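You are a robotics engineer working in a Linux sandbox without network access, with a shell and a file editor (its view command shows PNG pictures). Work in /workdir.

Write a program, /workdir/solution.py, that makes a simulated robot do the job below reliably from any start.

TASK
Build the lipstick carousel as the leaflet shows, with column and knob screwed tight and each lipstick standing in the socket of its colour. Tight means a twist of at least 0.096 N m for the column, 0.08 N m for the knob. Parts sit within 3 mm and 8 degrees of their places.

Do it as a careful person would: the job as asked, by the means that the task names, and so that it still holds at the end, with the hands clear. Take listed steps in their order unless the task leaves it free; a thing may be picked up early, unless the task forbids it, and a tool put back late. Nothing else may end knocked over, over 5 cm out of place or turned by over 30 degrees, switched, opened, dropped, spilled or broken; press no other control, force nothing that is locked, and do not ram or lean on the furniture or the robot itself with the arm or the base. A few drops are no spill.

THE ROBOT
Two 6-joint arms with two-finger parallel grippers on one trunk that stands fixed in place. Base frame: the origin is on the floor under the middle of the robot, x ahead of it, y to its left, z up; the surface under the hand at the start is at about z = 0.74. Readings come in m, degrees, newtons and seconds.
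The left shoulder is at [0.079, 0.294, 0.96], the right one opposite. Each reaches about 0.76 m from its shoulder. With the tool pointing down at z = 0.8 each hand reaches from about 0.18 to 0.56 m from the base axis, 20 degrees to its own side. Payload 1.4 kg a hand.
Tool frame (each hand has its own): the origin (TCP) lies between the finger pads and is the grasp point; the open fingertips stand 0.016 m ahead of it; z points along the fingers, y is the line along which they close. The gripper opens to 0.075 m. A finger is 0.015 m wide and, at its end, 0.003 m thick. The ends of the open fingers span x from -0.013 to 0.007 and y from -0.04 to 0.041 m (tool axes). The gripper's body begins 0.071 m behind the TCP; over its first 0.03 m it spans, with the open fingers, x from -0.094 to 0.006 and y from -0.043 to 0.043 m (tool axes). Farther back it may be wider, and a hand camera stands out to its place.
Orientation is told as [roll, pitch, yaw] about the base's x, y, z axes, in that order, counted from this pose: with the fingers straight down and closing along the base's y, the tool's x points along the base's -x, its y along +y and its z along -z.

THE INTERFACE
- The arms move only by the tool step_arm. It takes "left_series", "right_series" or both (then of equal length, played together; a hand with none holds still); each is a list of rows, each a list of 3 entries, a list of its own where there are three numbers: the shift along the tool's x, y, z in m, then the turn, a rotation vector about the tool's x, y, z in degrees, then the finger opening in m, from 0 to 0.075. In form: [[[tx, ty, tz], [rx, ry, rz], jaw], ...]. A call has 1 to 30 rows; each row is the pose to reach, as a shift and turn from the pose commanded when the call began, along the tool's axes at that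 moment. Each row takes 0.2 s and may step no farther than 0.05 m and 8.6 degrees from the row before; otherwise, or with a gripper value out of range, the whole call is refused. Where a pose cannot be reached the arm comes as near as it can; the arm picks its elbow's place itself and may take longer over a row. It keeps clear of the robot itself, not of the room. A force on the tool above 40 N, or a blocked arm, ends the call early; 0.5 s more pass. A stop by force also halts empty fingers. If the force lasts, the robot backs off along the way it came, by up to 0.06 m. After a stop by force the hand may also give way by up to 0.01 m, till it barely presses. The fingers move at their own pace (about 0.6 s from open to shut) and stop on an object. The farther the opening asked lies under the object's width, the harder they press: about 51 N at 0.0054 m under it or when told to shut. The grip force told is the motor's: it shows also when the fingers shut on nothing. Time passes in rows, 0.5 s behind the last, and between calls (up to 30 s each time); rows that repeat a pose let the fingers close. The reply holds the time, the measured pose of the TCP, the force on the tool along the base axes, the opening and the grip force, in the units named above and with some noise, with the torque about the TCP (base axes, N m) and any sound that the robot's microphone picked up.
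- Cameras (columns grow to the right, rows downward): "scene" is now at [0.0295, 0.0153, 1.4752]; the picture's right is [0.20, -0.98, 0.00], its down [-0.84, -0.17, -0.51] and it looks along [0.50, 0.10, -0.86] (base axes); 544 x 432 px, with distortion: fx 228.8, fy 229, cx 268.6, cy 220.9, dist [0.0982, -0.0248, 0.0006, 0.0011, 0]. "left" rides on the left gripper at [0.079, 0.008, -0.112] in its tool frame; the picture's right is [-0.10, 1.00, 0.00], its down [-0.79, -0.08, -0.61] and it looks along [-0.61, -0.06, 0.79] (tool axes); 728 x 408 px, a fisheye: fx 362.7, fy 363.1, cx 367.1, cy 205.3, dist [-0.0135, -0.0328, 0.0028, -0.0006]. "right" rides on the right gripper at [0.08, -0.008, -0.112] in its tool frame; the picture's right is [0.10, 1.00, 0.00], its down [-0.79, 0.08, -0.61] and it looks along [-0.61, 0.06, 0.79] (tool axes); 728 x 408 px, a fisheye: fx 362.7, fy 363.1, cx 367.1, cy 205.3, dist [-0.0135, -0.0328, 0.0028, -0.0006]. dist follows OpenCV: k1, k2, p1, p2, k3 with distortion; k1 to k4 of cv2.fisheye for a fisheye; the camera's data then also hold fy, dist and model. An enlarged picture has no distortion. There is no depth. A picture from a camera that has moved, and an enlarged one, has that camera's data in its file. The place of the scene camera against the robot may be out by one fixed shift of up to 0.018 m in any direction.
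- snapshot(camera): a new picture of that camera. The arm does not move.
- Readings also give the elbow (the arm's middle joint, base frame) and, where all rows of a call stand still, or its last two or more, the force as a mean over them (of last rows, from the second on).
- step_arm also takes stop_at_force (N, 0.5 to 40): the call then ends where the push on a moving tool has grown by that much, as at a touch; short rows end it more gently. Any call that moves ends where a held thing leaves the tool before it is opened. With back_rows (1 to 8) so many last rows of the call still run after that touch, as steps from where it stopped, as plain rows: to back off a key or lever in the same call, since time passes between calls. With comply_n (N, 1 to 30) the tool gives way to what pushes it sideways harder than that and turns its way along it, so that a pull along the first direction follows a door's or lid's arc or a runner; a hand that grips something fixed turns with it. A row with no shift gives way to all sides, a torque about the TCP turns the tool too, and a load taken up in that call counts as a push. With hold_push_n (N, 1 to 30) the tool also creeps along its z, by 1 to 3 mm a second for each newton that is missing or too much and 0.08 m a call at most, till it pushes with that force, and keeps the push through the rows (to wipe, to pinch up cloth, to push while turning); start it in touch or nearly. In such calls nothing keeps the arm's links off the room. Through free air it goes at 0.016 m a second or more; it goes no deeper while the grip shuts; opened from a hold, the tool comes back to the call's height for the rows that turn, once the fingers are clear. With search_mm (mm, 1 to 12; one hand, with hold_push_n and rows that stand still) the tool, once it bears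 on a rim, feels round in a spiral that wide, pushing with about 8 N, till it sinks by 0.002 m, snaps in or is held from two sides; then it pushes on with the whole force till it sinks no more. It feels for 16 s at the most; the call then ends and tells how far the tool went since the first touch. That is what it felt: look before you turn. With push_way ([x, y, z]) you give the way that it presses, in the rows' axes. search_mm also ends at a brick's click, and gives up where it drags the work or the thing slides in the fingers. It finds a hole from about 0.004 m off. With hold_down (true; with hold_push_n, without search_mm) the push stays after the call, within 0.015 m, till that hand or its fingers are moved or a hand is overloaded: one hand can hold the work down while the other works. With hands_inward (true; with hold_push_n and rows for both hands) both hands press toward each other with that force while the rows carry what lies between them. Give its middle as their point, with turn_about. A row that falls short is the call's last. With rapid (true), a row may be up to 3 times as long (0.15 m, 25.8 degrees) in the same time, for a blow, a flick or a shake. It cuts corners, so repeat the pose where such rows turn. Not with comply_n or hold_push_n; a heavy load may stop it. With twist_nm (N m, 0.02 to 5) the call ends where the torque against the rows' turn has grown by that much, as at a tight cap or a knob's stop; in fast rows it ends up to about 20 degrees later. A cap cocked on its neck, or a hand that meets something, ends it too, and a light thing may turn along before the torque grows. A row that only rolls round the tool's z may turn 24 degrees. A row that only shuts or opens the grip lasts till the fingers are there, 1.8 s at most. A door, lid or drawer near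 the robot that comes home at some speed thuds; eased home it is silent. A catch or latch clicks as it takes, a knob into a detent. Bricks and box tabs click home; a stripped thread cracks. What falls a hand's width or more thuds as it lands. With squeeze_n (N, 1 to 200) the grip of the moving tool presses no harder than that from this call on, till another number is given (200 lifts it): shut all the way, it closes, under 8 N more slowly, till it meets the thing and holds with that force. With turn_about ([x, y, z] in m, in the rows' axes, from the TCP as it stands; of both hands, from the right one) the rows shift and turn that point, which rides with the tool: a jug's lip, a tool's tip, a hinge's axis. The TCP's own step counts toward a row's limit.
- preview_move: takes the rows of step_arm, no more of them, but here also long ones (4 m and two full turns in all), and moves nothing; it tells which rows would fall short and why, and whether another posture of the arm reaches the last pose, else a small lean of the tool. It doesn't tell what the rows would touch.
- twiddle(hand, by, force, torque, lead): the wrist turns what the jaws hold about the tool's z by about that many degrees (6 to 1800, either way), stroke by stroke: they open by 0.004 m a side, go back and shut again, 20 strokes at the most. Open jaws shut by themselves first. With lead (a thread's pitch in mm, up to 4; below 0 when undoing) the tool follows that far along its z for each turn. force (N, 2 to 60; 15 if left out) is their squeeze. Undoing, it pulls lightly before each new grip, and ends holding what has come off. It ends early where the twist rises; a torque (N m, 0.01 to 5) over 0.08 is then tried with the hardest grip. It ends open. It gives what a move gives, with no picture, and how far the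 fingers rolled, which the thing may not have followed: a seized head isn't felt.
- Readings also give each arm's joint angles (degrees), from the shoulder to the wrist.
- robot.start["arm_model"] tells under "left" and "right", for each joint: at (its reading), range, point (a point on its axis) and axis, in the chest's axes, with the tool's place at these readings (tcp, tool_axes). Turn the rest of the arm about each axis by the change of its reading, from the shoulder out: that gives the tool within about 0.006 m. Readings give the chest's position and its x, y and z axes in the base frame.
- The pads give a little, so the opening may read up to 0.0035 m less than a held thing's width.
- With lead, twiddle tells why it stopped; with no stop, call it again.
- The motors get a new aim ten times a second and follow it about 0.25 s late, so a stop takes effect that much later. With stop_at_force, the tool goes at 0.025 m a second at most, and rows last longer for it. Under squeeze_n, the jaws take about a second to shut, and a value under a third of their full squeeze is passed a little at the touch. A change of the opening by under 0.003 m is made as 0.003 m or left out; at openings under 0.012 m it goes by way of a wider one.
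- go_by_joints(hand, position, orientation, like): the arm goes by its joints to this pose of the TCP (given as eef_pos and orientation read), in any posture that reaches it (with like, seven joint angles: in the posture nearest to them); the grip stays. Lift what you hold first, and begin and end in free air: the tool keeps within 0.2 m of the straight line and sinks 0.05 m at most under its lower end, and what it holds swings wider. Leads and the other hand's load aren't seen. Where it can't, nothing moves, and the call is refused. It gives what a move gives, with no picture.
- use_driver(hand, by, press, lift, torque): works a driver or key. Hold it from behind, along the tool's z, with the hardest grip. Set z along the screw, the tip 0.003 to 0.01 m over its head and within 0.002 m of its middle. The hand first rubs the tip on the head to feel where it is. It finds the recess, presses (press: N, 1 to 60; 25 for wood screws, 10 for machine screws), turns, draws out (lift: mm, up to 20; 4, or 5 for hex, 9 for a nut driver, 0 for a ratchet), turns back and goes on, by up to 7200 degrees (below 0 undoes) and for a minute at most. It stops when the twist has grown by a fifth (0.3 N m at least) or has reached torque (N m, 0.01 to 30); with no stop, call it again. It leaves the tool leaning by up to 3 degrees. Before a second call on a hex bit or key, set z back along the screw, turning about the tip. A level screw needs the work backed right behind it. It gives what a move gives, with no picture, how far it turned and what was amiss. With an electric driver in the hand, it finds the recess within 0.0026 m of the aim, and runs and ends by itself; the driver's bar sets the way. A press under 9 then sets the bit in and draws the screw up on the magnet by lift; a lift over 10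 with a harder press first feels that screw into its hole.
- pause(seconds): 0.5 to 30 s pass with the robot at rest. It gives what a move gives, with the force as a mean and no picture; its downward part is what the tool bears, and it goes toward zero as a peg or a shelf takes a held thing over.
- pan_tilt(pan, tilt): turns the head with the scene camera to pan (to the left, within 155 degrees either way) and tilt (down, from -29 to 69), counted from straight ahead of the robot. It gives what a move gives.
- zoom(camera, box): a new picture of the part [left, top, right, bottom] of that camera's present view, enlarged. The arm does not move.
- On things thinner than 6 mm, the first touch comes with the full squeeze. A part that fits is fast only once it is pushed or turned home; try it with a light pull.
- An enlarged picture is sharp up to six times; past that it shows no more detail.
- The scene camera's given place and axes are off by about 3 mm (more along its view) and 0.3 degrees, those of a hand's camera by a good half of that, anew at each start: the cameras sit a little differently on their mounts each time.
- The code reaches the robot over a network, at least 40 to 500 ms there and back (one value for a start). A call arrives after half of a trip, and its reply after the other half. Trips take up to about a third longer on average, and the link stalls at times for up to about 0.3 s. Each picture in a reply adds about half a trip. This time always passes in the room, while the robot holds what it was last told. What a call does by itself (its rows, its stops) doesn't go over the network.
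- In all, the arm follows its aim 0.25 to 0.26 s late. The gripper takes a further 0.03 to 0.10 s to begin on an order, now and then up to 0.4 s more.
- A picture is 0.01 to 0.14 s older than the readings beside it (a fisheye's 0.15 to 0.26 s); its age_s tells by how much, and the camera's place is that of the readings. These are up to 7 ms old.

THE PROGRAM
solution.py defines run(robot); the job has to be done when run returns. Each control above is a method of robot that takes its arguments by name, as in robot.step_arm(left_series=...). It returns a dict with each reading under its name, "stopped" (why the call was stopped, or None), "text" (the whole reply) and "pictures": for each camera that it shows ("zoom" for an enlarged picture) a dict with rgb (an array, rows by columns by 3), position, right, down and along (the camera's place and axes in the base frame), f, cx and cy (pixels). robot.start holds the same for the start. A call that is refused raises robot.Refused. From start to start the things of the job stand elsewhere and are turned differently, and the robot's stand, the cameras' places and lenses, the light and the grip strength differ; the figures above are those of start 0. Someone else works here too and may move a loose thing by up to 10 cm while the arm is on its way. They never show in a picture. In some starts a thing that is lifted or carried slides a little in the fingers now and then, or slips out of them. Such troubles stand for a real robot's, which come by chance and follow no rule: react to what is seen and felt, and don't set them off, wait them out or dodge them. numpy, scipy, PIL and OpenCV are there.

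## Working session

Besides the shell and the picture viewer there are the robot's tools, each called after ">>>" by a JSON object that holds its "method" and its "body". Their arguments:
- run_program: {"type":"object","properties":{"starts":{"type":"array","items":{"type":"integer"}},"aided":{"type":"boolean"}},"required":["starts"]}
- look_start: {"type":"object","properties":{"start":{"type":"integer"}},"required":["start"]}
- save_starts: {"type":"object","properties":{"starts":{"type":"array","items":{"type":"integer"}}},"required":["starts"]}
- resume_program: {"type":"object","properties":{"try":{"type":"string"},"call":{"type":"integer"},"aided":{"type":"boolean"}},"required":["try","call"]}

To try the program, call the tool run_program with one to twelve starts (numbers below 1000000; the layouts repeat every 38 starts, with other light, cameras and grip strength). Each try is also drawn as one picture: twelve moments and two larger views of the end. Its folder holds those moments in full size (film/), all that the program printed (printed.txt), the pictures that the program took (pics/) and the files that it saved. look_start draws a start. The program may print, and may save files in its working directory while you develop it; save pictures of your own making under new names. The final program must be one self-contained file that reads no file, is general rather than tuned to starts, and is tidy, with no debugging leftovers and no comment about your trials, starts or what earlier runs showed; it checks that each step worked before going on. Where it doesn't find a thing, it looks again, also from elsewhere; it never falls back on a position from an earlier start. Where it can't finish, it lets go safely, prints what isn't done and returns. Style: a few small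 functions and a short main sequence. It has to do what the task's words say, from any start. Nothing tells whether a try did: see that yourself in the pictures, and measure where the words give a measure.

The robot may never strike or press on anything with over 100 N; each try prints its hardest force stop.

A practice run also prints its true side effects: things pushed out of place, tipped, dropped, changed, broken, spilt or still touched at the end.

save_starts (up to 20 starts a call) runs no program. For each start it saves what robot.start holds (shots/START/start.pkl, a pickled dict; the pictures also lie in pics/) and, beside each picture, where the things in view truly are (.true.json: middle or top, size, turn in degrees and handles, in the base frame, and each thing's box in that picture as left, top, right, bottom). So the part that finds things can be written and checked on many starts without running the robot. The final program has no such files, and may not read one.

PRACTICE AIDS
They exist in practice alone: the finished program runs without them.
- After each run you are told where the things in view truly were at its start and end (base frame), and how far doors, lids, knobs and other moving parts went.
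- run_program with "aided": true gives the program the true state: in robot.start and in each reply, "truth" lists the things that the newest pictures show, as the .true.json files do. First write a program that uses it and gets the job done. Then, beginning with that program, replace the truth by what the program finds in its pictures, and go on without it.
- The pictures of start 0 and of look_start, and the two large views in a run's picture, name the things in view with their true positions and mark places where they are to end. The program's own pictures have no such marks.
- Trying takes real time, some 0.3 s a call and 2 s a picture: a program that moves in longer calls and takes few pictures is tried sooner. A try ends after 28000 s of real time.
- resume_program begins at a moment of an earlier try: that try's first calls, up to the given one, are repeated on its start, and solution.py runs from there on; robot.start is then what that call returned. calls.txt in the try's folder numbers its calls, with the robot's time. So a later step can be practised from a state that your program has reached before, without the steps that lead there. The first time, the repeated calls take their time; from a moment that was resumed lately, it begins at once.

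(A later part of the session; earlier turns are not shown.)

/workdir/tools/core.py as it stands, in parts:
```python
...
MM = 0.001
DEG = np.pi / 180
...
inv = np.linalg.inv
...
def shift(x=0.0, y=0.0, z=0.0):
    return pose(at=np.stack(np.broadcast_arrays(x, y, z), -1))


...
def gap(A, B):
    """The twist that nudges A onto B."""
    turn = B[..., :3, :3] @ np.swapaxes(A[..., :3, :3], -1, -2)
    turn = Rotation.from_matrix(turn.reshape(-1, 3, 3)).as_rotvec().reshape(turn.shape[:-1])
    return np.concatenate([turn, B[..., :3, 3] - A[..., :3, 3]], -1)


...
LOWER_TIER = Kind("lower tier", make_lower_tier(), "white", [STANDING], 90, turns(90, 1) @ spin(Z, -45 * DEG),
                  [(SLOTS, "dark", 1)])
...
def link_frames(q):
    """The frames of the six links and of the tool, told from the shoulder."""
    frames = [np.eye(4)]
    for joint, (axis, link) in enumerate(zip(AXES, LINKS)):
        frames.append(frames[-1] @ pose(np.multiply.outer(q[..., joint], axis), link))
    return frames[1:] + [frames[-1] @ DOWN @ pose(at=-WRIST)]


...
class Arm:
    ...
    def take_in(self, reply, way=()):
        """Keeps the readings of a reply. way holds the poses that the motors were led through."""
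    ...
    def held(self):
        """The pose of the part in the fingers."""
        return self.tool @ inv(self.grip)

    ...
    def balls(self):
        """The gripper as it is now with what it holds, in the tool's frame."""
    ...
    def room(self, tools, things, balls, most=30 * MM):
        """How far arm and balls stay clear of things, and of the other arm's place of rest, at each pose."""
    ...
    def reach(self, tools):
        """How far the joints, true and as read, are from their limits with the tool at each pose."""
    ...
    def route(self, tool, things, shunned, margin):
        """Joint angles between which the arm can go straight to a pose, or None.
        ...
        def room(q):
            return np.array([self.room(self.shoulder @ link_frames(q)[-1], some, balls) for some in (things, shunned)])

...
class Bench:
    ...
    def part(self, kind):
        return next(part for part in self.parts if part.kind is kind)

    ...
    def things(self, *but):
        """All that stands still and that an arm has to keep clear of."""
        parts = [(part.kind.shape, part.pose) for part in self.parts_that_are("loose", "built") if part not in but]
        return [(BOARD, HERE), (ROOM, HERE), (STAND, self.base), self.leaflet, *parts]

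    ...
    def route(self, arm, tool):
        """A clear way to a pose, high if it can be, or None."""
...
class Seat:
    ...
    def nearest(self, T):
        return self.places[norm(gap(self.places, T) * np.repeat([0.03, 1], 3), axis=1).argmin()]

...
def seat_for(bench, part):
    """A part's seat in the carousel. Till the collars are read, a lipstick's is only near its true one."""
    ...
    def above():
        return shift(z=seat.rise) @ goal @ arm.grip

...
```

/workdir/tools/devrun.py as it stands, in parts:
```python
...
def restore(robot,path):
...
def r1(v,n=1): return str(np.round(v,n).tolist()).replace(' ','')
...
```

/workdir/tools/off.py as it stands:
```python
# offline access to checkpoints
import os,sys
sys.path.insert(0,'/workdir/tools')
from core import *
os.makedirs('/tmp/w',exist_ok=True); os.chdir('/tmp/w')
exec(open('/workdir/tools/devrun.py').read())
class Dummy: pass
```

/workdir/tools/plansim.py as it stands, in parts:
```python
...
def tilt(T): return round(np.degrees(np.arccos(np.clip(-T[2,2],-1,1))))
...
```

View /workdir/view/a.png

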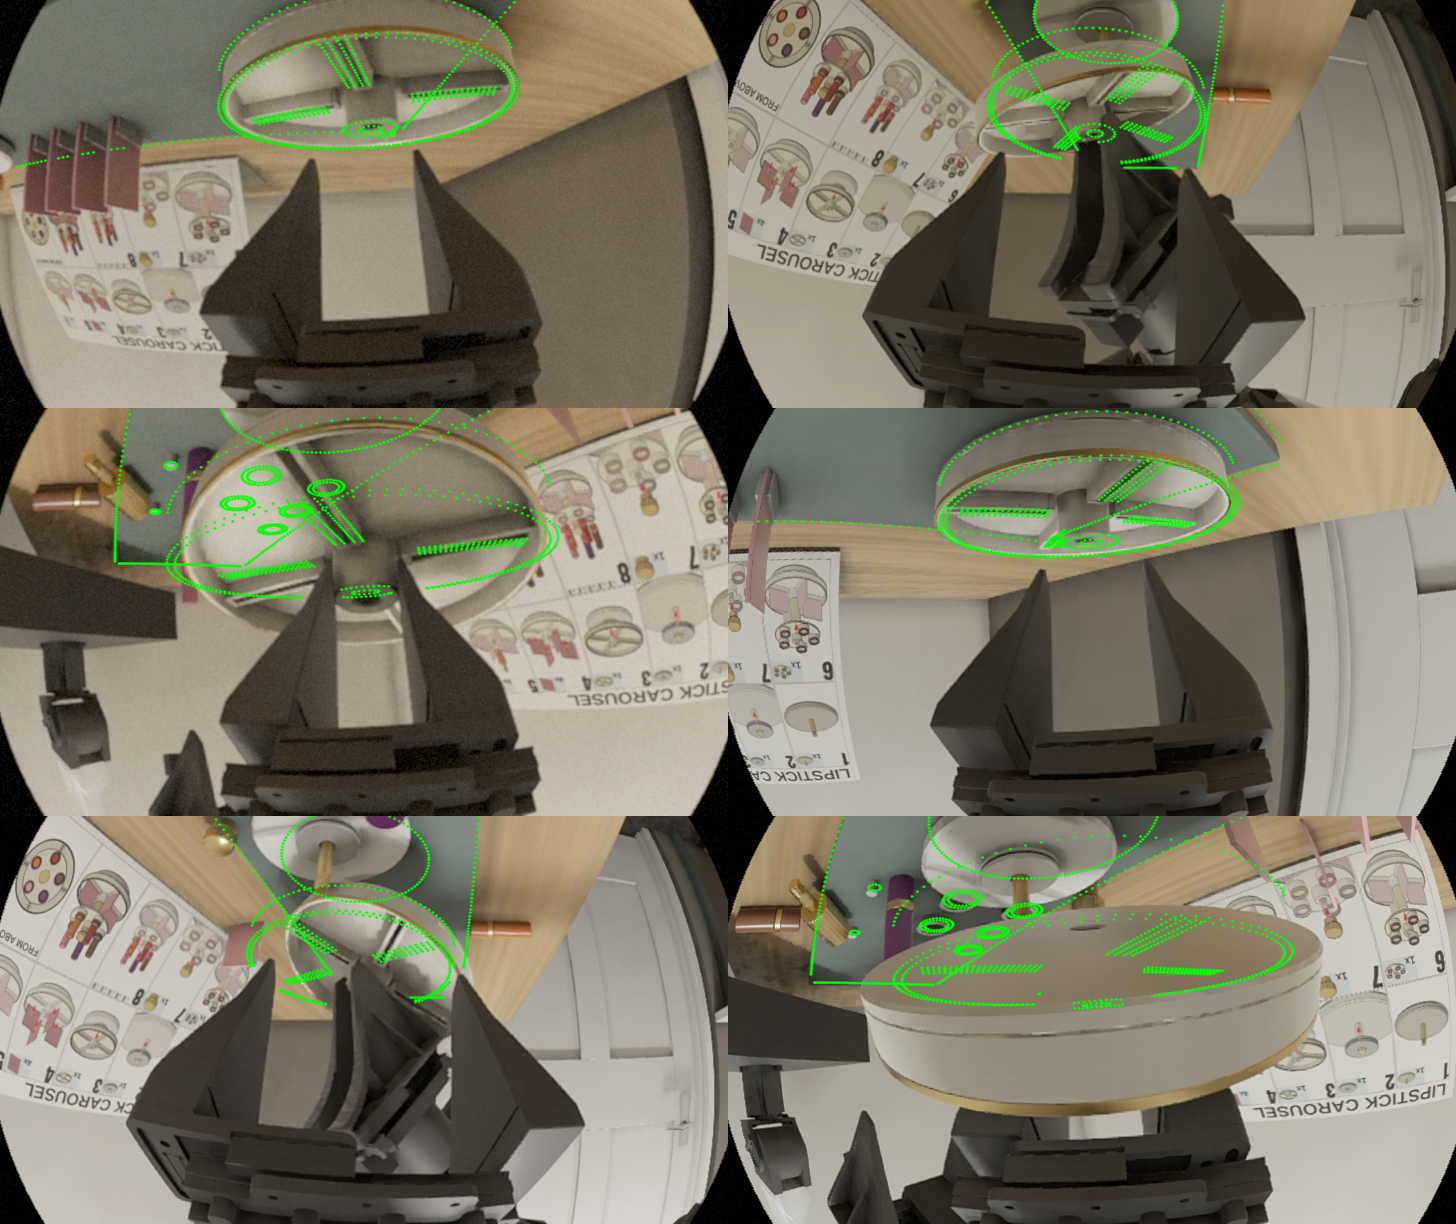

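```bash
cd /workdir; grep creep runs/044_start121/log.txt | tail -3; grep creep runs/044_start45/log.txt | tail -3; cp solution.py /tmp/sol_keep.py; cat > solution.py <<'EOF'
def run(robot):
    print(robot.start['text'][:900])
    r=robot.pause(seconds=0.5)
    r=robot.snapshot(camera='left')
    print([(o['name'],o['centre'],o['tilt']) for o in r['truth'] if 'lower' in o['name'] or 'divider' in o['name']])
EOF
```

```text
   creep call 10 2 [0.1,-0.0,-0.0,0.2,0.6,0.4]
   creep call 39 2 [-0.0,0.0,0.0,-0.2,-0.1,-0.5]
   creep call 93 2 [-1.4,3.7,-1.6,-11.5,-13.4,-15.7]
   creep call 32 2 [0.1,-0.1,-0.0,0.5,0.3,0.6]
   creep call 89 2 [-0.3,-0.4,-0.2,0.9,-0.2,0.7]
```

>>> {"method": "resume_program", "body": {"try": "044_start45", "call": 85, "aided": true}}

```text
start 45: the program ran to its end; ended at 213 s after 2 calls; force stops 0; side effects: carousel tray is still touched; picture: runs/045_start45/film.png
truly, at the start (base frame, m): bearing ring middle [0.51, -0.06, 0.756], turned 95.0 degrees; lower tier middle [0.681, 0.075, 0.767], turned -24.0 degrees; divider middle [0.598, -0.078, 0.782], turned -45.0 degrees; divider middle [0.577, -0.099, 0.782], turned -45.0 degrees; divider middle [0.556, -0.12, 0.782], turned -45.0 degrees; divider middle [0.535, -0.141, 0.782], turned -45.0 degrees; upper tier middle [0.296, -0.475, 0.762], turned -22.0 degrees; lipstick middle [0.294, -0.295, 0.788], turned -118.0 degrees; lipstick middle [0.444, 0.029, 0.75], turned 45.0 degrees; lipstick middle [0.224, -0.377, 0.788], turned 154.0 degrees; lipstick middle [0.337, -0.211, 0.788], turned 149.0 degrees; lipstick middle [0.199, -0.194, 0.75], turned -133.0 degrees; column middle [0.271, -0.193, 0.764], turned -9.0 degrees; knob middle [0.466,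 -0.278, 0.766], turned 135.0 degrees; carousel foot middle [0.438, -0.17, 0.785], turned -135.0 degrees; carousel board middle [0.438, -0.17, 0.752], turned -135.0 degrees
truly, at the end (base frame, m): bearing ring middle [0.439, -0.17, 0.772], turned 84.0 degrees; lower tier middle [0.67, 0.079, 0.794], turned -24.0 degrees; divider middle [0.598, -0.078, 0.782], turned -45.0 degrees; divider middle [0.577, -0.099, 0.782], turned -45.0 degrees; divider middle [0.556, -0.12, 0.782], turned -45.0 degrees; divider middle [0.535, -0.141, 0.782], turned -45.0 degrees; upper tier middle [0.296, -0.475, 0.762], turned -22.0 degrees; lipstick middle [0.294, -0.295, 0.788], turned -118.0 degrees; lipstick middle [0.444, 0.029, 0.75], turned 45.0 degrees; lipstick middle [0.224, -0.377, 0.788], turned 154.0 degrees; lipstick middle [0.337, -0.211, 0.788], turned 149.0 degrees; lipstick middle [0.199, -0.194, 0.75], turned -133.0 degrees; column middle [0.271, -0.193, 0.764], turned -9.0 degrees; knob middle [0.466, -0.278, 0.766], turned 135.0 degrees; carousel foot middle [0.439, -0.17, 0.785], turned -135.0 degrees; carousel board middle [0.438, -0.17, 0.752], turned -135.0 degrees
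clock: 211.6
left_eef_pos: [0.6779, 0.0759, 0.8027]
left_orientation: [4.3, -45.2, -0.4]
left_force: [5.0, -2.1, -1.3]
left_torque: [0.02, 0.04, 0.02]
left_gripper_width: 0.0275
left_finger_force: 33.1
left_joint angles: [23.9, 79.9, 0.0, 24.0, 34.8, 110.5, 17.5]
left_elbow: [0.3162, 0.1861, 1.0059]
right_eef_pos: [0.2475, -0.3039, 1.0328]
right_orientation: [0.3, -21.9, 2.0]
right_force: [0.3, -0.4, 0.0]
right_torque: [0.01, -0.03, -0.04]
right_gripper_width: 0.0591
right_finger_force: 0.1
right_joint angles: [-1.9, -27.3, 0.0, 113.2, 72.3, 88.2, -3.6]
right_elbow: [-0.041, -0.2972, 1.1949]
left joints allow a turn about the tool's z of: [0.0, -100.0]
chest position: [0.0001, 0.0001, 0.9601]
chest axes: [[1.0, 0.0, 0.0], [0.0, 1.0, 0.0], [0.0, 0.0, 1.0]]
[('lower tier', [0.67, 0.079, 0.794], 2), ('divider', [0.598, -0.078, 0.782], 0), ('divider', [0.577, -0.099, 0.782], 0), ('divider', [0.556, -0.12, 0.782], 0), ('divider', [0.535, -0.141, 0.782], 0)]
```

>>> {"method": "resume_program", "body": {"try": "044_start121", "call": 89, "aided": true}}

```text
start 121: the program ran to its end; ended at 270 s after 2 calls; force stops 0; side effects: carousel tray is still touched; picture: runs/046_start121/film.png
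truly, at the start (base frame, m): bearing ring middle [0.51, -0.06, 0.756], turned 95.0 degrees; lower tier middle [0.681, 0.074, 0.767], turned -24.0 degrees; divider middle [0.598, -0.078, 0.782], turned -45.0 degrees; divider middle [0.577, -0.099, 0.782], turned -45.0 degrees; divider middle [0.556, -0.12, 0.782], turned -45.0 degrees; divider middle [0.535, -0.141, 0.782], turned -45.0 degrees; upper tier middle [0.296, -0.476, 0.762], turned -22.0 degrees; lipstick middle [0.293, -0.295, 0.788], turned -118.0 degrees; lipstick middle [0.444, 0.029, 0.75], turned 45.0 degrees; lipstick middle [0.224, -0.377, 0.788], turned 153.0 degrees; lipstick middle [0.337, -0.211, 0.788], turned 149.0 degrees; lipstick middle [0.199, -0.194, 0.75], turned -133.0 degrees; column middle [0.271, -0.194, 0.764], turned -9.0 degrees; knob middle [0.466, -0.278, 0.766], turned 135.0 degrees; carousel foot middle [0.438, -0.17, 0.785], turned -135.0 degrees; carousel board middle [0.438, -0.17, 0.752], turned -135.0 degrees
truly, at the end (base frame, m): bearing ring middle [0.439, -0.17, 0.772], turned 46.0 degrees; lower tier middle [0.674, 0.075, 0.794], turned -24.0 degrees; divider middle [0.598, -0.078, 0.782], turned -45.0 degrees; divider middle [0.577, -0.099, 0.782], turned -45.0 degrees; divider middle [0.556, -0.12, 0.782], turned -45.0 degrees; divider middle [0.535, -0.141, 0.782], turned -45.0 degrees; upper tier middle [0.296, -0.476, 0.762], turned -22.0 degrees; lipstick middle [0.293, -0.295, 0.788], turned -118.0 degrees; lipstick middle [0.444, 0.029, 0.75], turned 45.0 degrees; lipstick middle [0.224, -0.377, 0.788], turned 153.0 degrees; lipstick middle [0.337, -0.211, 0.788], turned 149.0 degrees; lipstick middle [0.199, -0.194, 0.75], turned -133.0 degrees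; column middle [0.271, -0.194, 0.764], turned -9.0 degrees; knob middle [0.466, -0.278, 0.766], turned 135.0 degrees; carousel foot middle [0.438, -0.17, 0.785], turned -135.0 degrees; carousel board middle [0.438, -0.17, 0.752], turned -135.0 degrees
clock: 267.5
left_eef_pos: [0.6759, 0.0787, 0.8014]
left_orientation: [-0.2, -42.0, -31.9]
left_force: [6.2, -1.8, -1.9]
left_torque: [0.02, 0.04, -0.02]
left_gripper_width: 0.0272
left_finger_force: 33.0
left_joint angles: [18.1, 76.7, 0.0, 29.4, 32.7, 80.6, -10.4]
left_elbow: [0.323, 0.214, 1.0209]
right_eef_pos: [0.253, -0.3023, 1.0358]
right_orientation: [0.1, -21.7, 2.2]
right_force: [0.2, 0.5, 0.2]
right_torque: [0.01, 0.0, -0.03]
right_gripper_width: 0.0594
right_finger_force: 0.1
right_joint angles: [-1.2, -25.8, 0.0, 111.6, 72.5, 88.6, -3.1]
right_elbow: [-0.035, -0.2979, 1.198]
left joints allow a turn about the tool's z of: [110.0, -130.0]
chest position: [0.0001, -0.0001, 0.9601]
chest axes: [[1.0, 0.0, 0.0], [0.0, 1.0, 0.0], [0.0, 0.0, 1.0]]
[('lower tier', [0.674, 0.075, 0.794], 1), ('divider', [0.598, -0.078, 0.782], 0), ('divider', [0.577, -0.099, 0.782], 0), ('divider', [0.556, -0.12, 0.782], 0), ('divider', [0.535, -0.141, 0.782], 0)]
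```

```bash
cd /workdir; export PYTHONPATH=$PYTHONPATH:/workdir/tools OMP_NUM_THREADS=1; cp /tmp/sol_keep.py solution.py; cat > tools/t_44b.py <<'EOF'
from off import *
for d,cp,cq,pos,ori in (('45','v80','v92',[0.6779, 0.0759, 0.8027],[4.3, -45.2, -0.4]),('121','v84','v96',[0.6759, 0.0787, 0.8014],[-0.2, -42.0, -31.9])):
    b=restore(Dummy(),f'/workdir/runs/044_start{d}/cp_{cp}.pkl'); c=restore(Dummy(),f'/workdir/runs/044_start{d}/cp_{cq}.pkl'); p=b.part(LOWER_TIER); a=b.arms[0]
    a.take_in({'left_eef_pos':pos,'left_orientation':ori,'left_gripper_width':.027,'left_torque':[0,0,0]}); a.opening=0
    a.part,a.grip,p.state=p,c.arms[0].grip,'held'
    print(d,'held',r1(a.held[:3,3]/MM),180-tilt(a.held),'q',r1(a.q/DEG))
    seat=seat_for(b,p); goal=seat.nearest(c.arms[0].held); above=shift(z=seat.rise)@goal@a.grip
    print('  end tool miss',r1(gap(above,c.arms[0].tool)*U),'reach',r1(a.reach(above[None])/DEG))
    for k in range(3):
        r=b.route(a,above); print('  route',[r1(q/DEG,0) for q in r])
        W=np.concatenate([np.linspace(x,y,8) for x,y in zip(r,r[1:])]); T=a.shoulder@link_frames(W)[-1]; H=T@inv(a.grip)
        print('   z',r1(H[:,2,3]/MM,0),'\n   y',r1(H[:,1,3]/MM,0),'\n   tilt',[180-tilt(h) for h in H],'\n   room',r1(a.room(T,b.things(),a.balls(),.1)/MM,0))
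EOF
python tools/t_44b.py
```

```text
45 held [-1.2,339.9,29.1] 1 q [-24.0,80.1,-66.5,-54.9,20.6,17.5]
  end tool miss [4.0,-0.3,2.6,1.3,17.6,-0.0] reach [37.1]
  route ['[-24.0,69.0,-45.0,-70.0,20.0,18.0]', '[-28.0,59.0,-44.0,-58.0,4.0,0.0]', '[-41.0,52.0,-34.0,-63.0,-24.0,-19.0]', '[-43.0,52.0,-25.0,-67.0,-32.0,-32.0]']
   z [29.0,40.0,50.0,61.0,71.0,82.0,93.0,104.0,104.0,106.0,108.0,111.0,114.0,118.0,122.0,127.0,127.0,120.0,114.0,108.0,102.0,96.0,90.0,84.0] 
   y [340.0,328.0,316.0,304.0,292.0,280.0,268.0,255.0,255.0,225.0,193.0,162.0,130.0,99.0,67.0,35.0,35.0,30.0,25.0,20.0,15.0,10.0,5.0,-0.0] 
   tilt [1, 2, 3, 4, 5, 5, 6, 7, 7, 6, 6, 5, 4, 3, 3, 3, 3, 2, 2, 1, 1, 1, 0, 0] 
   room [28.0,37.0,39.0,39.0,38.0,33.0,33.0,39.0,39.0,39.0,39.0,39.0,39.0,39.0,39.0,39.0,39.0,39.0,39.0,39.0,36.0,30.0,24.0,20.0]
  route ['[-24.0,69.0,-45.0,-70.0,20.0,18.0]', '[-26.0,58.0,-38.0,-67.0,19.0,12.0]', '[-43.0,51.0,-25.0,-74.0,-17.0,-17.0]', '[-43.0,52.0,-25.0,-67.0,-32.0,-32.0]']
   z [29.0,39.0,49.0,58.0,68.0,77.0,87.0,96.0,96.0,95.0,94.0,95.0,95.0,97.0,99.0,102.0,102.0,99.0,96.0,93.0,90.0,88.0,86.0,84.0] 
   y [340.0,337.0,334.0,330.0,327.0,324.0,320.0,317.0,317.0,279.0,241.0,201.0,162.0,122.0,82.0,42.0,42.0,36.0,30.0,24.0,18.0,12.0,6.0,-0.0] 
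   tilt [1, 1, 1, 2, 2, 3, 3, 4, 4, 4, 4, 3, 3, 3, 2, 2, 2, 2, 2, 1, 1, 1, 0, 0] 
   room [28.0,38.0,39.0,39.0,39.0,39.0,39.0,39.0,39.0,39.0,30.0,30.0,32.0,36.0,31.0,34.0,34.0,32.0,29.0,26.0,24.0,22.0,20.0,20.0]
  route ['[-24.0,69.0,-45.0,-70.0,20.0,18.0]', '[-29.0,51.0,-33.0,-67.0,-12.0,-4.0]', '[-43.0,52.0,-25.0,-67.0,-32.0,-32.0]']
   z [29.0,43.0,58.0,73.0,88.0,103.0,119.0,135.0,135.0,127.0,119.0,111.0,104.0,97.0,90.0,84.0] 
   y [340.0,320.0,300.0,279.0,258.0,237.0,215.0,194.0,194.0,166.0,138.0,110.0,82.0,54.0,27.0,-0.0] 
   tilt [1, 2, 3, 3, 4, 4, 4, 5, 5, 4, 3, 3, 2, 1, 1, 0] 
   room [28.0,39.0,39.0,28.0,32.0,39.0,39.0,39.0,39.0,39.0,39.0,39.0,39.0,35.0,26.0,20.0]
121 held [-3.5,343.2,27.5] 1 q [-18.1,77.0,-61.2,-57.0,-9.4,-10.4]
  end tool miss [1.7,-1.1,0.7,2.4,3.7,4.5] reach [25.7]
  route ['[-17.0,67.0,-40.0,-72.0,-11.0,-10.0]', '[-22.0,58.0,-40.0,-58.0,-19.0,-24.0]', '[-35.0,56.0,-36.0,-62.0,-24.0,-32.0]', '[-43.0,55.0,-32.0,-58.0,-34.0,-38.0]']
   z [28.0,36.0,45.0,53.0,62.0,71.0,80.0,89.0,89.0,90.0,91.0,93.0,94.0,95.0,97.0,98.0,98.0,96.0,94.0,91.0,89.0,87.0,86.0,84.0] 
   y [343.0,332.0,321.0,310.0,299.0,288.0,277.0,266.0,266.0,245.0,224.0,203.0,182.0,160.0,138.0,116.0,116.0,99.0,82.0,65.0,49.0,32.0,16.0,0.0] 
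   tilt [1, 2, 2, 3, 3, 4, 4, 4, 4, 4, 4, 4, 5, 5, 5, 6, 6, 5, 4, 3, 3, 2, 1, 0] 
   room [26.0,34.0,39.0,39.0,39.0,35.0,29.0,27.0,27.0,24.0,26.0,28.0,29.0,30.0,34.0,36.0,36.0,31.0,22.0,21.0,22.0,20.0,19.0,20.0]
  route ['[-17.0,67.0,-40.0,-72.0,-11.0,-10.0]', '[-18.0,62.0,-41.0,-68.0,-7.0,-4.0]', '[-35.0,58.0,-41.0,-61.0,-25.0,-17.0]', '[-43.0,55.0,-32.0,-58.0,-34.0,-38.0]']
   z [28.0,33.0,38.0,44.0,49.0,55.0,60.0,66.0,66.0,71.0,76.0,81.0,87.0,93.0,98.0,105.0,105.0,101.0,98.0,95.0,92.0,89.0,86.0,84.0] 
   y [343.0,343.0,343.0,343.0,343.0,343.0,343.0,343.0,343.0,311.0,278.0,244.0,211.0,177.0,143.0,109.0,109.0,93.0,77.0,61.0,46.0,30.0,15.0,0.0] 
   tilt [1, 1, 1, 2, 2, 2, 2, 2, 2, 3, 3, 3, 4, 4, 4, 5, 5, 4, 3, 2, 2, 1, 1, 0] 
   room [26.0,31.0,37.0,39.0,39.0,39.0,39.0,39.0,39.0,39.0,29.0,25.0,29.0,32.0,36.0,38.0,38.0,36.0,34.0,31.0,27.0,24.0,21.0,20.0]
  route ['[-17.0,67.0,-40.0,-72.0,-11.0,-10.0]', '[-19.0,64.0,-41.0,-72.0,-18.0,-15.0]', '[-28.0,53.0,-36.0,-60.0,-24.0,-25.0]', '[-43.0,55.0,-32.0,-58.0,-34.0,-38.0]']
   z [28.0,33.0,39.0,44.0,50.0,55.0,61.0,67.0,67.0,75.0,83.0,92.0,100.0,108.0,116.0,124.0,124.0,118.0,112.0,106.0,100.0,95.0,89.0,84.0] 
   y [343.0,340.0,336.0,332.0,328.0,324.0,320.0,316.0,316.0,298.0,280.0,262.0,245.0,227.0,209.0,191.0,191.0,164.0,136.0,108.0,81.0,54.0,27.0,0.0] 
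   tilt [1, 1, 0, 1, 2, 2, 3, 4, 4, 4, 3, 3, 2, 2, 2, 2, 2, 1, 1, 1, 1, 1, 0, 0] 
   room [26.0,32.0,38.0,39.0,39.0,39.0,39.0,39.0,39.0,39.0,33.0,31.0,39.0,39.0,39.0,39.0,39.0,39.0,39.0,39.0,33.0,30.0,23.0,20.0]
```

```bash
cd /workdir; ls; wc -l src/*; cat /tmp/ps.txt | tail -40
```

```text
pics
runs
shots
solution.py
src
src_028
src_035
src_038
src_041
start0
tools
view
   124 src/10_geometry.py
   173 src/20_shapes.py
   112 src/25_parts.py
   296 src/30_vision.py
   244 src/35_finding.py
    56 src/40_gripper.py
   104 src/45_kinematics.py
   224 src/50_arm.py
   136 src/55_grips.py
   173 src/60_bench.py
   179 src/65_search.py
   179 src/68_planning.py
   220 src/70_handling.py
   146 src/80_main.py
  2366 total
7 OK cpu 44 broR-2.8 | takes 15
3:7 FAIL the lower tier is out of reach cpu 8 NOWAY(lower tier [50,321,15]) NOASIDE(divider [48,178,30]) !!build_in:the lower tier is out of reach NOWAY(lower tier [50,321,15]) NOASIDE(divider [48,178,30]) !!build_in:the lower tier is out of reach NOWAY(lower tier [50,321,15]) NOASIDE(divider [48,178,30]) !!build_in:the lower tier is out of reach | takes 1
9:7 FAIL the upper tier is out of reach cpu 32 purR-3.4 <aside NOWAY(upper tier [-92,-305,12]) !!build_in:the upper tier is out of reach NOWAY(upper tier [-92,-305,12]) !!build_in:the upper tier is out of reach NOWAY(upper tier [-92,-305,12]) !!build_in:the upper tier is out of reach | takes 8
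12:7 FAIL the upper tier is out of reach cpu 38 broR-3.3 <aside colR-3.0 NOWAY(upper tier [-77,-321,12]) !!build_in:the upper tier is out of reach NOWAY(upper tier [-77,-321,12]) !!build_in:the upper tier is out of reach NOWAY(upper tier [-77,-321,12]) !!build_in:the upper tier is out of reach | takes 8
15:7 FAIL the purple lipstick is out of reach cpu 52 NOWAY(purple lipstick [-33,-386,36]) NOWAY(purple lipstick [-33,-386,36]) !!build_in:the purple lipstick is out of reach NOWAY(purple lipstick [-33,-386,36]) !!build_in:the purple lipstick is out of reach NOWAY(purple lipstick [-33,-386,36]) !!build_in:the purple lipstick is out of reach | takes 13
20:7 FAIL the pink lipstick is out of reach cpu 81 redR-6.0 <aside colL-2.9 NOWAY(pink lipstick [-114,-274,25]) NOWAY(pink lipstick [-114,-274,25]) NOWAY(pink lipstick [-114,-274,25]) !!build_in:the pink lipstick is out of reach NOWAY(pink lipstick [-114,-274,25]) !!build_in:the pink lipstick is out of reach NOWAY(pink lipstick [-114,-274,25]) !!build_in:the pink lipstick is out of reach | takes 15
7:-7 FAIL the upper tier is out of reach cpu 32 NOWAY(upper tier [115,-316,10]) !!build_in:the upper tier is out of reach NOWAY(upper tier [115,-316,10]) !!build_in:the upper tier is out of reach NOWAY(upper tier [115,-316,10]) !!build_in:the upper tier is out of reach | takes 7
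3:-7 OK cpu 34 knoL-5.2 | takes 14
9:-7 OK cpu 57 purL-3.4 <aside knoL-3.8 | takes 16
12:-7 OK cpu 69 broL-3.4 <aside colL-3.1 oraL-4.9 | takes 17
20:-7 FAIL the upper tier is out of reach cpu 20 NOWAY(upper tier [45,-354,12]) !!build_in:the upper tier is out of reach NOWAY(upper tier [45,-354,12]) !!build_in:the upper tier is out of reach NOWAY(upper tier [45,-354,12]) !!build_in:the upper tier is out of reach | takes 7
17 OK cpu 70 redL-3.7 <aside colR-3.1 knoL-4.3 oraR-3.4 | takes 17
18 OK cpu 50 colR-3.4 oraL-2.8 purR-2.8 | takes 17
19 OK cpu 59 knoR-4.3 redR-3.5 broR-3.3 | takes 17
20 OK cpu 35 redL-4.0 | takes 15
21 OK cpu 46 colR-2.7 oraL-3.8 | takes 15
22 OK cpu 47 colR-3.6 knoR-4.0 broR-4.6 | takes 17
23 OK cpu 29  | takes 14
```

```bash
cd /workdir; cat src/50_arm*
```

```text
# ---------------------------------------------------------------- moving an arm

HOME = np.array([0, -25, 22, -17, 0, 0]) * DEG
STRIDES = np.array([0.4, 0.4, 0.35, 0.25, 0.2, 0.12])
MOST_LAG = np.r_[[1.2 * DEG] * 3, [14 * MM] * 3]


def camera_place(picture):
    axes = np.column_stack([picture[key] for key in ("right", "down", "along")])
    return pose(Rotation.from_matrix(axes).as_rotvec(), picture["position"])


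class Arm:
    """One arm with its gripper and camera. Poses given to it are true ones, in the board's frame."""

    def __init__(self, robot, side):
        self.robot, self.side, self.read = robot, side, None
        self.calibration, self.shoulder = Calibration(SHOULDERS[side]), SHOULDERS[side]
        self.take_in(robot.start)
        self.aim, self.lag, self.opening = self.read, np.zeros(6), OPEN
        self.part, self.grip, self.span, self.fellow = None, None, OPEN, None
        picture = robot.start["pictures"][side]
        self.mount = true_mount([picture], inv(SHOULDERS[side] @ self.read) @ camera_place(picture))
        self.cast = colour_cast(picture)

    def take_in(self, reply, way=()):
        """Keeps the readings of a reply. way holds the poses that the motors were led through."""
        read = pose(at=reply[self.side + "_eef_pos"])
        read[:3, :3] = Rotation.from_euler("xyz", reply[self.side + "_orientation"], degrees=True).as_matrix()
        read = inv(SHOULDERS[self.side]) @ read @ DOWN
        q = joints_for(read)
        if self.read is not None:
            passed = [p for p in map(joints_for, way) if abs(p[0] - q[0]) > 0.3 * DEG]
            self.calibration.moved([self.q, *passed, q])
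        self.read, self.q = read, q
        self.width, self.twist = reply[self.side + "_gripper_width"], reply[self.side + "_torque"][2]

    @property
    def tool(self):
        return self.calibration.tool(self.q)

    @property
    def held(self):
        """The pose of the part in the fingers."""
        return self.tool @ inv(self.grip)

    @property
    def home(self):
        return self.shoulder @ link_frames(HOME)[-1]

    def joints(self, tools):
        return joints_for(inv(self.shoulder) @ tools)

    def drive(self, tools, rest=1, touch=False):
        """Leads the tool through poses, one in each row.

        It aims off by as much as the motors lagged behind after the last move without touch.
        """
        aims = nudge(self.calibration.reading_for(np.array([*tools, *[tools[-1]] * rest])), self.lag)
        while len(aims):
            aims = np.concatenate([between(a, b, 45 * MM, 8 * DEG) for a, b in zip([self.aim, *aims], aims)])
            batch = np.array_split(aims, -(-len(aims) // 30))[0]
            self.play(batch)
            aims = aims[len(batch):]
        if not touch:
            self.lag = np.clip(gap(self.read, self.aim), -MOST_LAG, MOST_LAG)
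            self.aim = nudge(self.read, self.lag)

    def play(self, aims):
        """One call with a row for each aim. Where the arm falls short, its aim is where it got to."""
        rows = [[twist[3:].tolist(), (twist[:3] / DEG).tolist(), float(self.opening)]
                for twist in gap(HERE, inv(self.aim) @ aims)]
        reply = self.robot.step_arm(**{self.side + "_series": rows})
        self.take_in(reply, () if reply["stopped"] else nudge(aims, -self.lag))
        if reply["stopped"]:
            self.aim = self.read
            raise Trouble(f"the {self.side} arm was {reply['stopped']}")
        self.aim = nudge(self.read, self.lag) if "out of reach" in reply["text"] else aims[-1]
        if self.part and not self.holds():
            raise Trouble(f"the {self.part.kind.name} has left the fingers")

    def move(self, tool, step=15 * MM, touch=False):
        """Moves the tool along a straight line."""
        self.drive(between(self.tool, tool, step), touch=touch)

    def miss(self, tool):
        """How far the tool is from a pose, turns counted at a finger's length."""
        off = gap(self.tool, tool)
        return max(norm(off[3:]), 0.06 * norm(off[:3]))

    def settle(self, tool, within, step=8 * MM):
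        """Moves the tool through free air, again if need be, till it is at this pose."""
        for _ in range(3):
            if self.miss(tool) > within:
                self.move(tool, step)
        if self.miss(tool) > within + 3 * MM:
            raise Trouble(f"the {self.side} hand does not get to its place")

    def jaws(self, opening, rest=2, **options):
        self.opening = float(np.clip(opening, 0, OPEN))
        rows = [[[0, 0, 0], [0, 0, 0], self.opening]] * (1 + rest)
        self.take_in(self.robot.step_arm(**{self.side + "_series": rows}, **options))

    def holds(self):
        """Whether the fingers are shut on something."""
        return self.opening == 0 and self.width > 0.9 * MM

    def balls(self):
        """The gripper as it is now with what it holds, in the tool's frame."""
        balls = gripper_balls(max(self.width, self.opening))
        if self.part:
            skin = self.part.kind.skin.copy()
            skin[:, :3] = carry(inv(self.grip), skin[:, :3])
            balls = np.vstack([balls, skin])
        return balls

    def all_balls(self, tool, hand):
        """The balls of the links and of a hand, in the board's frame, with the tool at a pose."""
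        centres = np.vstack([carry(self.shoulder, arm_centres(self.joints(tool))), carry(tool, hand[:, :3])])
        return np.column_stack([centres, np.r_[ARM_BALLS[:, 4] * MM, hand[:, 3]]])

    def body(self, tool, hand, links=20 * MM):
        """The whole arm as a thing, with the margin that the robot keeps between its arms."""
        balls = self.all_balls(tool, hand)
        balls[:, 3] += np.where(np.arange(len(balls)) < len(ARM_BALLS), links, 20 * MM)
        return Shape().of_balls(balls), HERE

    def outlines(self):
        """Sets of points whose convex hulls cover the arm as it stands."""
        balls, ways = self.all_balls(self.tool, gripper_balls(self.width)), unit(grid(*[[-1, 0, 1]] * 3))
        return ([carry(self.tool, points) for points in gripper_outlines(self.width)]
                + [ball[:3] + 1.15 * ball[3] * ways for ball in balls if ball[3] > 16 * MM])

    def room(self, tools, things, balls, most=30 * MM):
        """How far arm and balls stay clear of things, and of the other arm's place of rest, at each pose."""
        things = [*things, self.fellow]
        centres, radii = carry(self.shoulder, arm_centres(self.joints(tools))), ARM_BALLS[:, 4] * MM
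        links = (clearance(centres, things, most + radii) - radii).min(-1)
        camera = carry(tools, self.mount[:3, 3] - 10 * MM * Z)[..., None, :]
        itself = (norm(centres[..., :7, :] - camera, axis=-1) - radii[:7]).min(-1) - 28 * MM
        return np.minimum(np.minimum(links, itself), room_for(balls, tools, things, most))

    def reach(self, tools):
        """How far the joints, true and as read, are from their limits with the tool at each pose."""
        room = joint_room(self.joints(tools))
        near = room > 0
        if near.any():
            readings = self.calibration.reading_for(tools[near], 2)
            room[near] = np.minimum(room[near], joint_room(joints_for(readings)) + 4 * DEG)
        return room

    def route(self, tool, things, shunned, margin):
        """Joint angles between which the arm can go straight to a pose, or None.

        It keeps a margin to things, and out of the shunned ones but for a steep way in or out.
        """
        tools, balls = np.array([self.tool, tool]), self.balls()
        ends, outward = self.joints(tools), np.array([[0.03], [0.07], [0.12]])
        exits = self.joints(np.concatenate([*(shift(z=outward) @ tools), *(tools @ shift(z=-outward))]))

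        def room(q):
            return np.array([self.room(self.shoulder @ link_frames(q)[-1], some, balls) for some in (things, shunned)])

        def free(q):
            away = np.maximum(cdist(q * STRIDES, ends * STRIDES) - 0.02, 0)
            need = room_at_ends[:, None] - 1.5 * MM + np.multiply.outer([4 * margin, 0.3], away)
            return (room(q) >= np.minimum(need.min(2), [[margin], [0]])).all(0)

        room_at_ends = room(ends)
        for scatter in (0.04, 0.08, 0.15, 0.25):
            mixed = ends[0] + np.outer(RANDOM.uniform(0, 1, 70), ends[1] - ends[0])
            mixed[:20] = np.repeat(ends, 10, 0)
            lifted = nudge(link_frames(mixed)[-1], RANDOM.normal(0, scatter / 2, (70, 6)) * [4, 4, 4, 0.6, 0.6, 1])
            nodes = np.clip(np.vstack([exits, joints_for(shift(z=scatter) @ lifted)]), LIMITS[:, 0], LIMITS[:, 1])
            nodes = np.vstack([ends, nodes[free(nodes)]])
            cost, known = cdist(nodes * STRIDES, nodes * STRIDES) + 0.02, set()
            for _ in range(60):
                path = shortest_way(cost)
                if not path:
                    break
                for a, b in set(zip(path, path[1:])) - known:
                    if not free(np.linspace(nodes[a], nodes[b], int(2 + cost[a, b] / 0.01))).all():
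                        cost[a, b] = cost[b, a] = np.inf
                        break
                    known.add((a, b))
                else:
                    return nodes[path]
        return None

    def follow(self, route):
        """Goes from one set of joint angles to the next, slowing down at each."""
        way = []
        for a, b in zip(route, route[1:]):
            count = int(2 + max(norm((b - a) * STRIDES) / 0.03, np.abs(b - a).max() / (5.5 * DEG)))
            share = np.arange(1, count + 1) / count
            way += list(a + np.outer(share - np.sin(2 * np.pi * share) / 12, b - a))
        self.drive(self.shoulder @ link_frames(np.array(way))[-1], rest=2)

    def picture(self):
        """A view from the hand's camera once the arm has come to rest, placed as the motors tell."""
        for _ in range(8):
            before = self.tool
            self.take_in(self.robot.pause(seconds=0.5))
            if self.miss(before) < 0.5 * MM:
                break
        picture = self.robot.snapshot(camera=self.side)["pictures"][self.side]
        return hand_view(picture, self.tool, self.mount, self.width, self.cast)

    def locate(self, view, hiders):
        """Learns from the board in a view of its own camera where the tool truly is. Returns whether it did.

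        If the board fits poorly, it is sought again with less trust in what was learnt before.
        """
        learnt, to_board = self.calibration, repivot(-self.tool[:3, 3])
        slope, wider = to_board @ learnt.slope(self.q), learnt.doubt + 0.1 * np.diag(learnt.DOUBT ** 2)
        fit = fit_board(view, 1.5 * slope @ learnt.doubt @ slope.T, hiders)
        if fit.share < 0.6 and fit.total > 150:
            other = fit_board(view, slope @ wider @ slope.T, hiders)
            if other.good and other.count > 1.1 * fit.count + 20:
                fit, learnt.doubt = other, wider
        if fit.good:
            learnt.learn(self.q, inv(fit.pose) @ self.tool, 4 * to_board.T @ fit.info @ to_board)
        view.place = self.tool @ self.mount
        return fit.good
```

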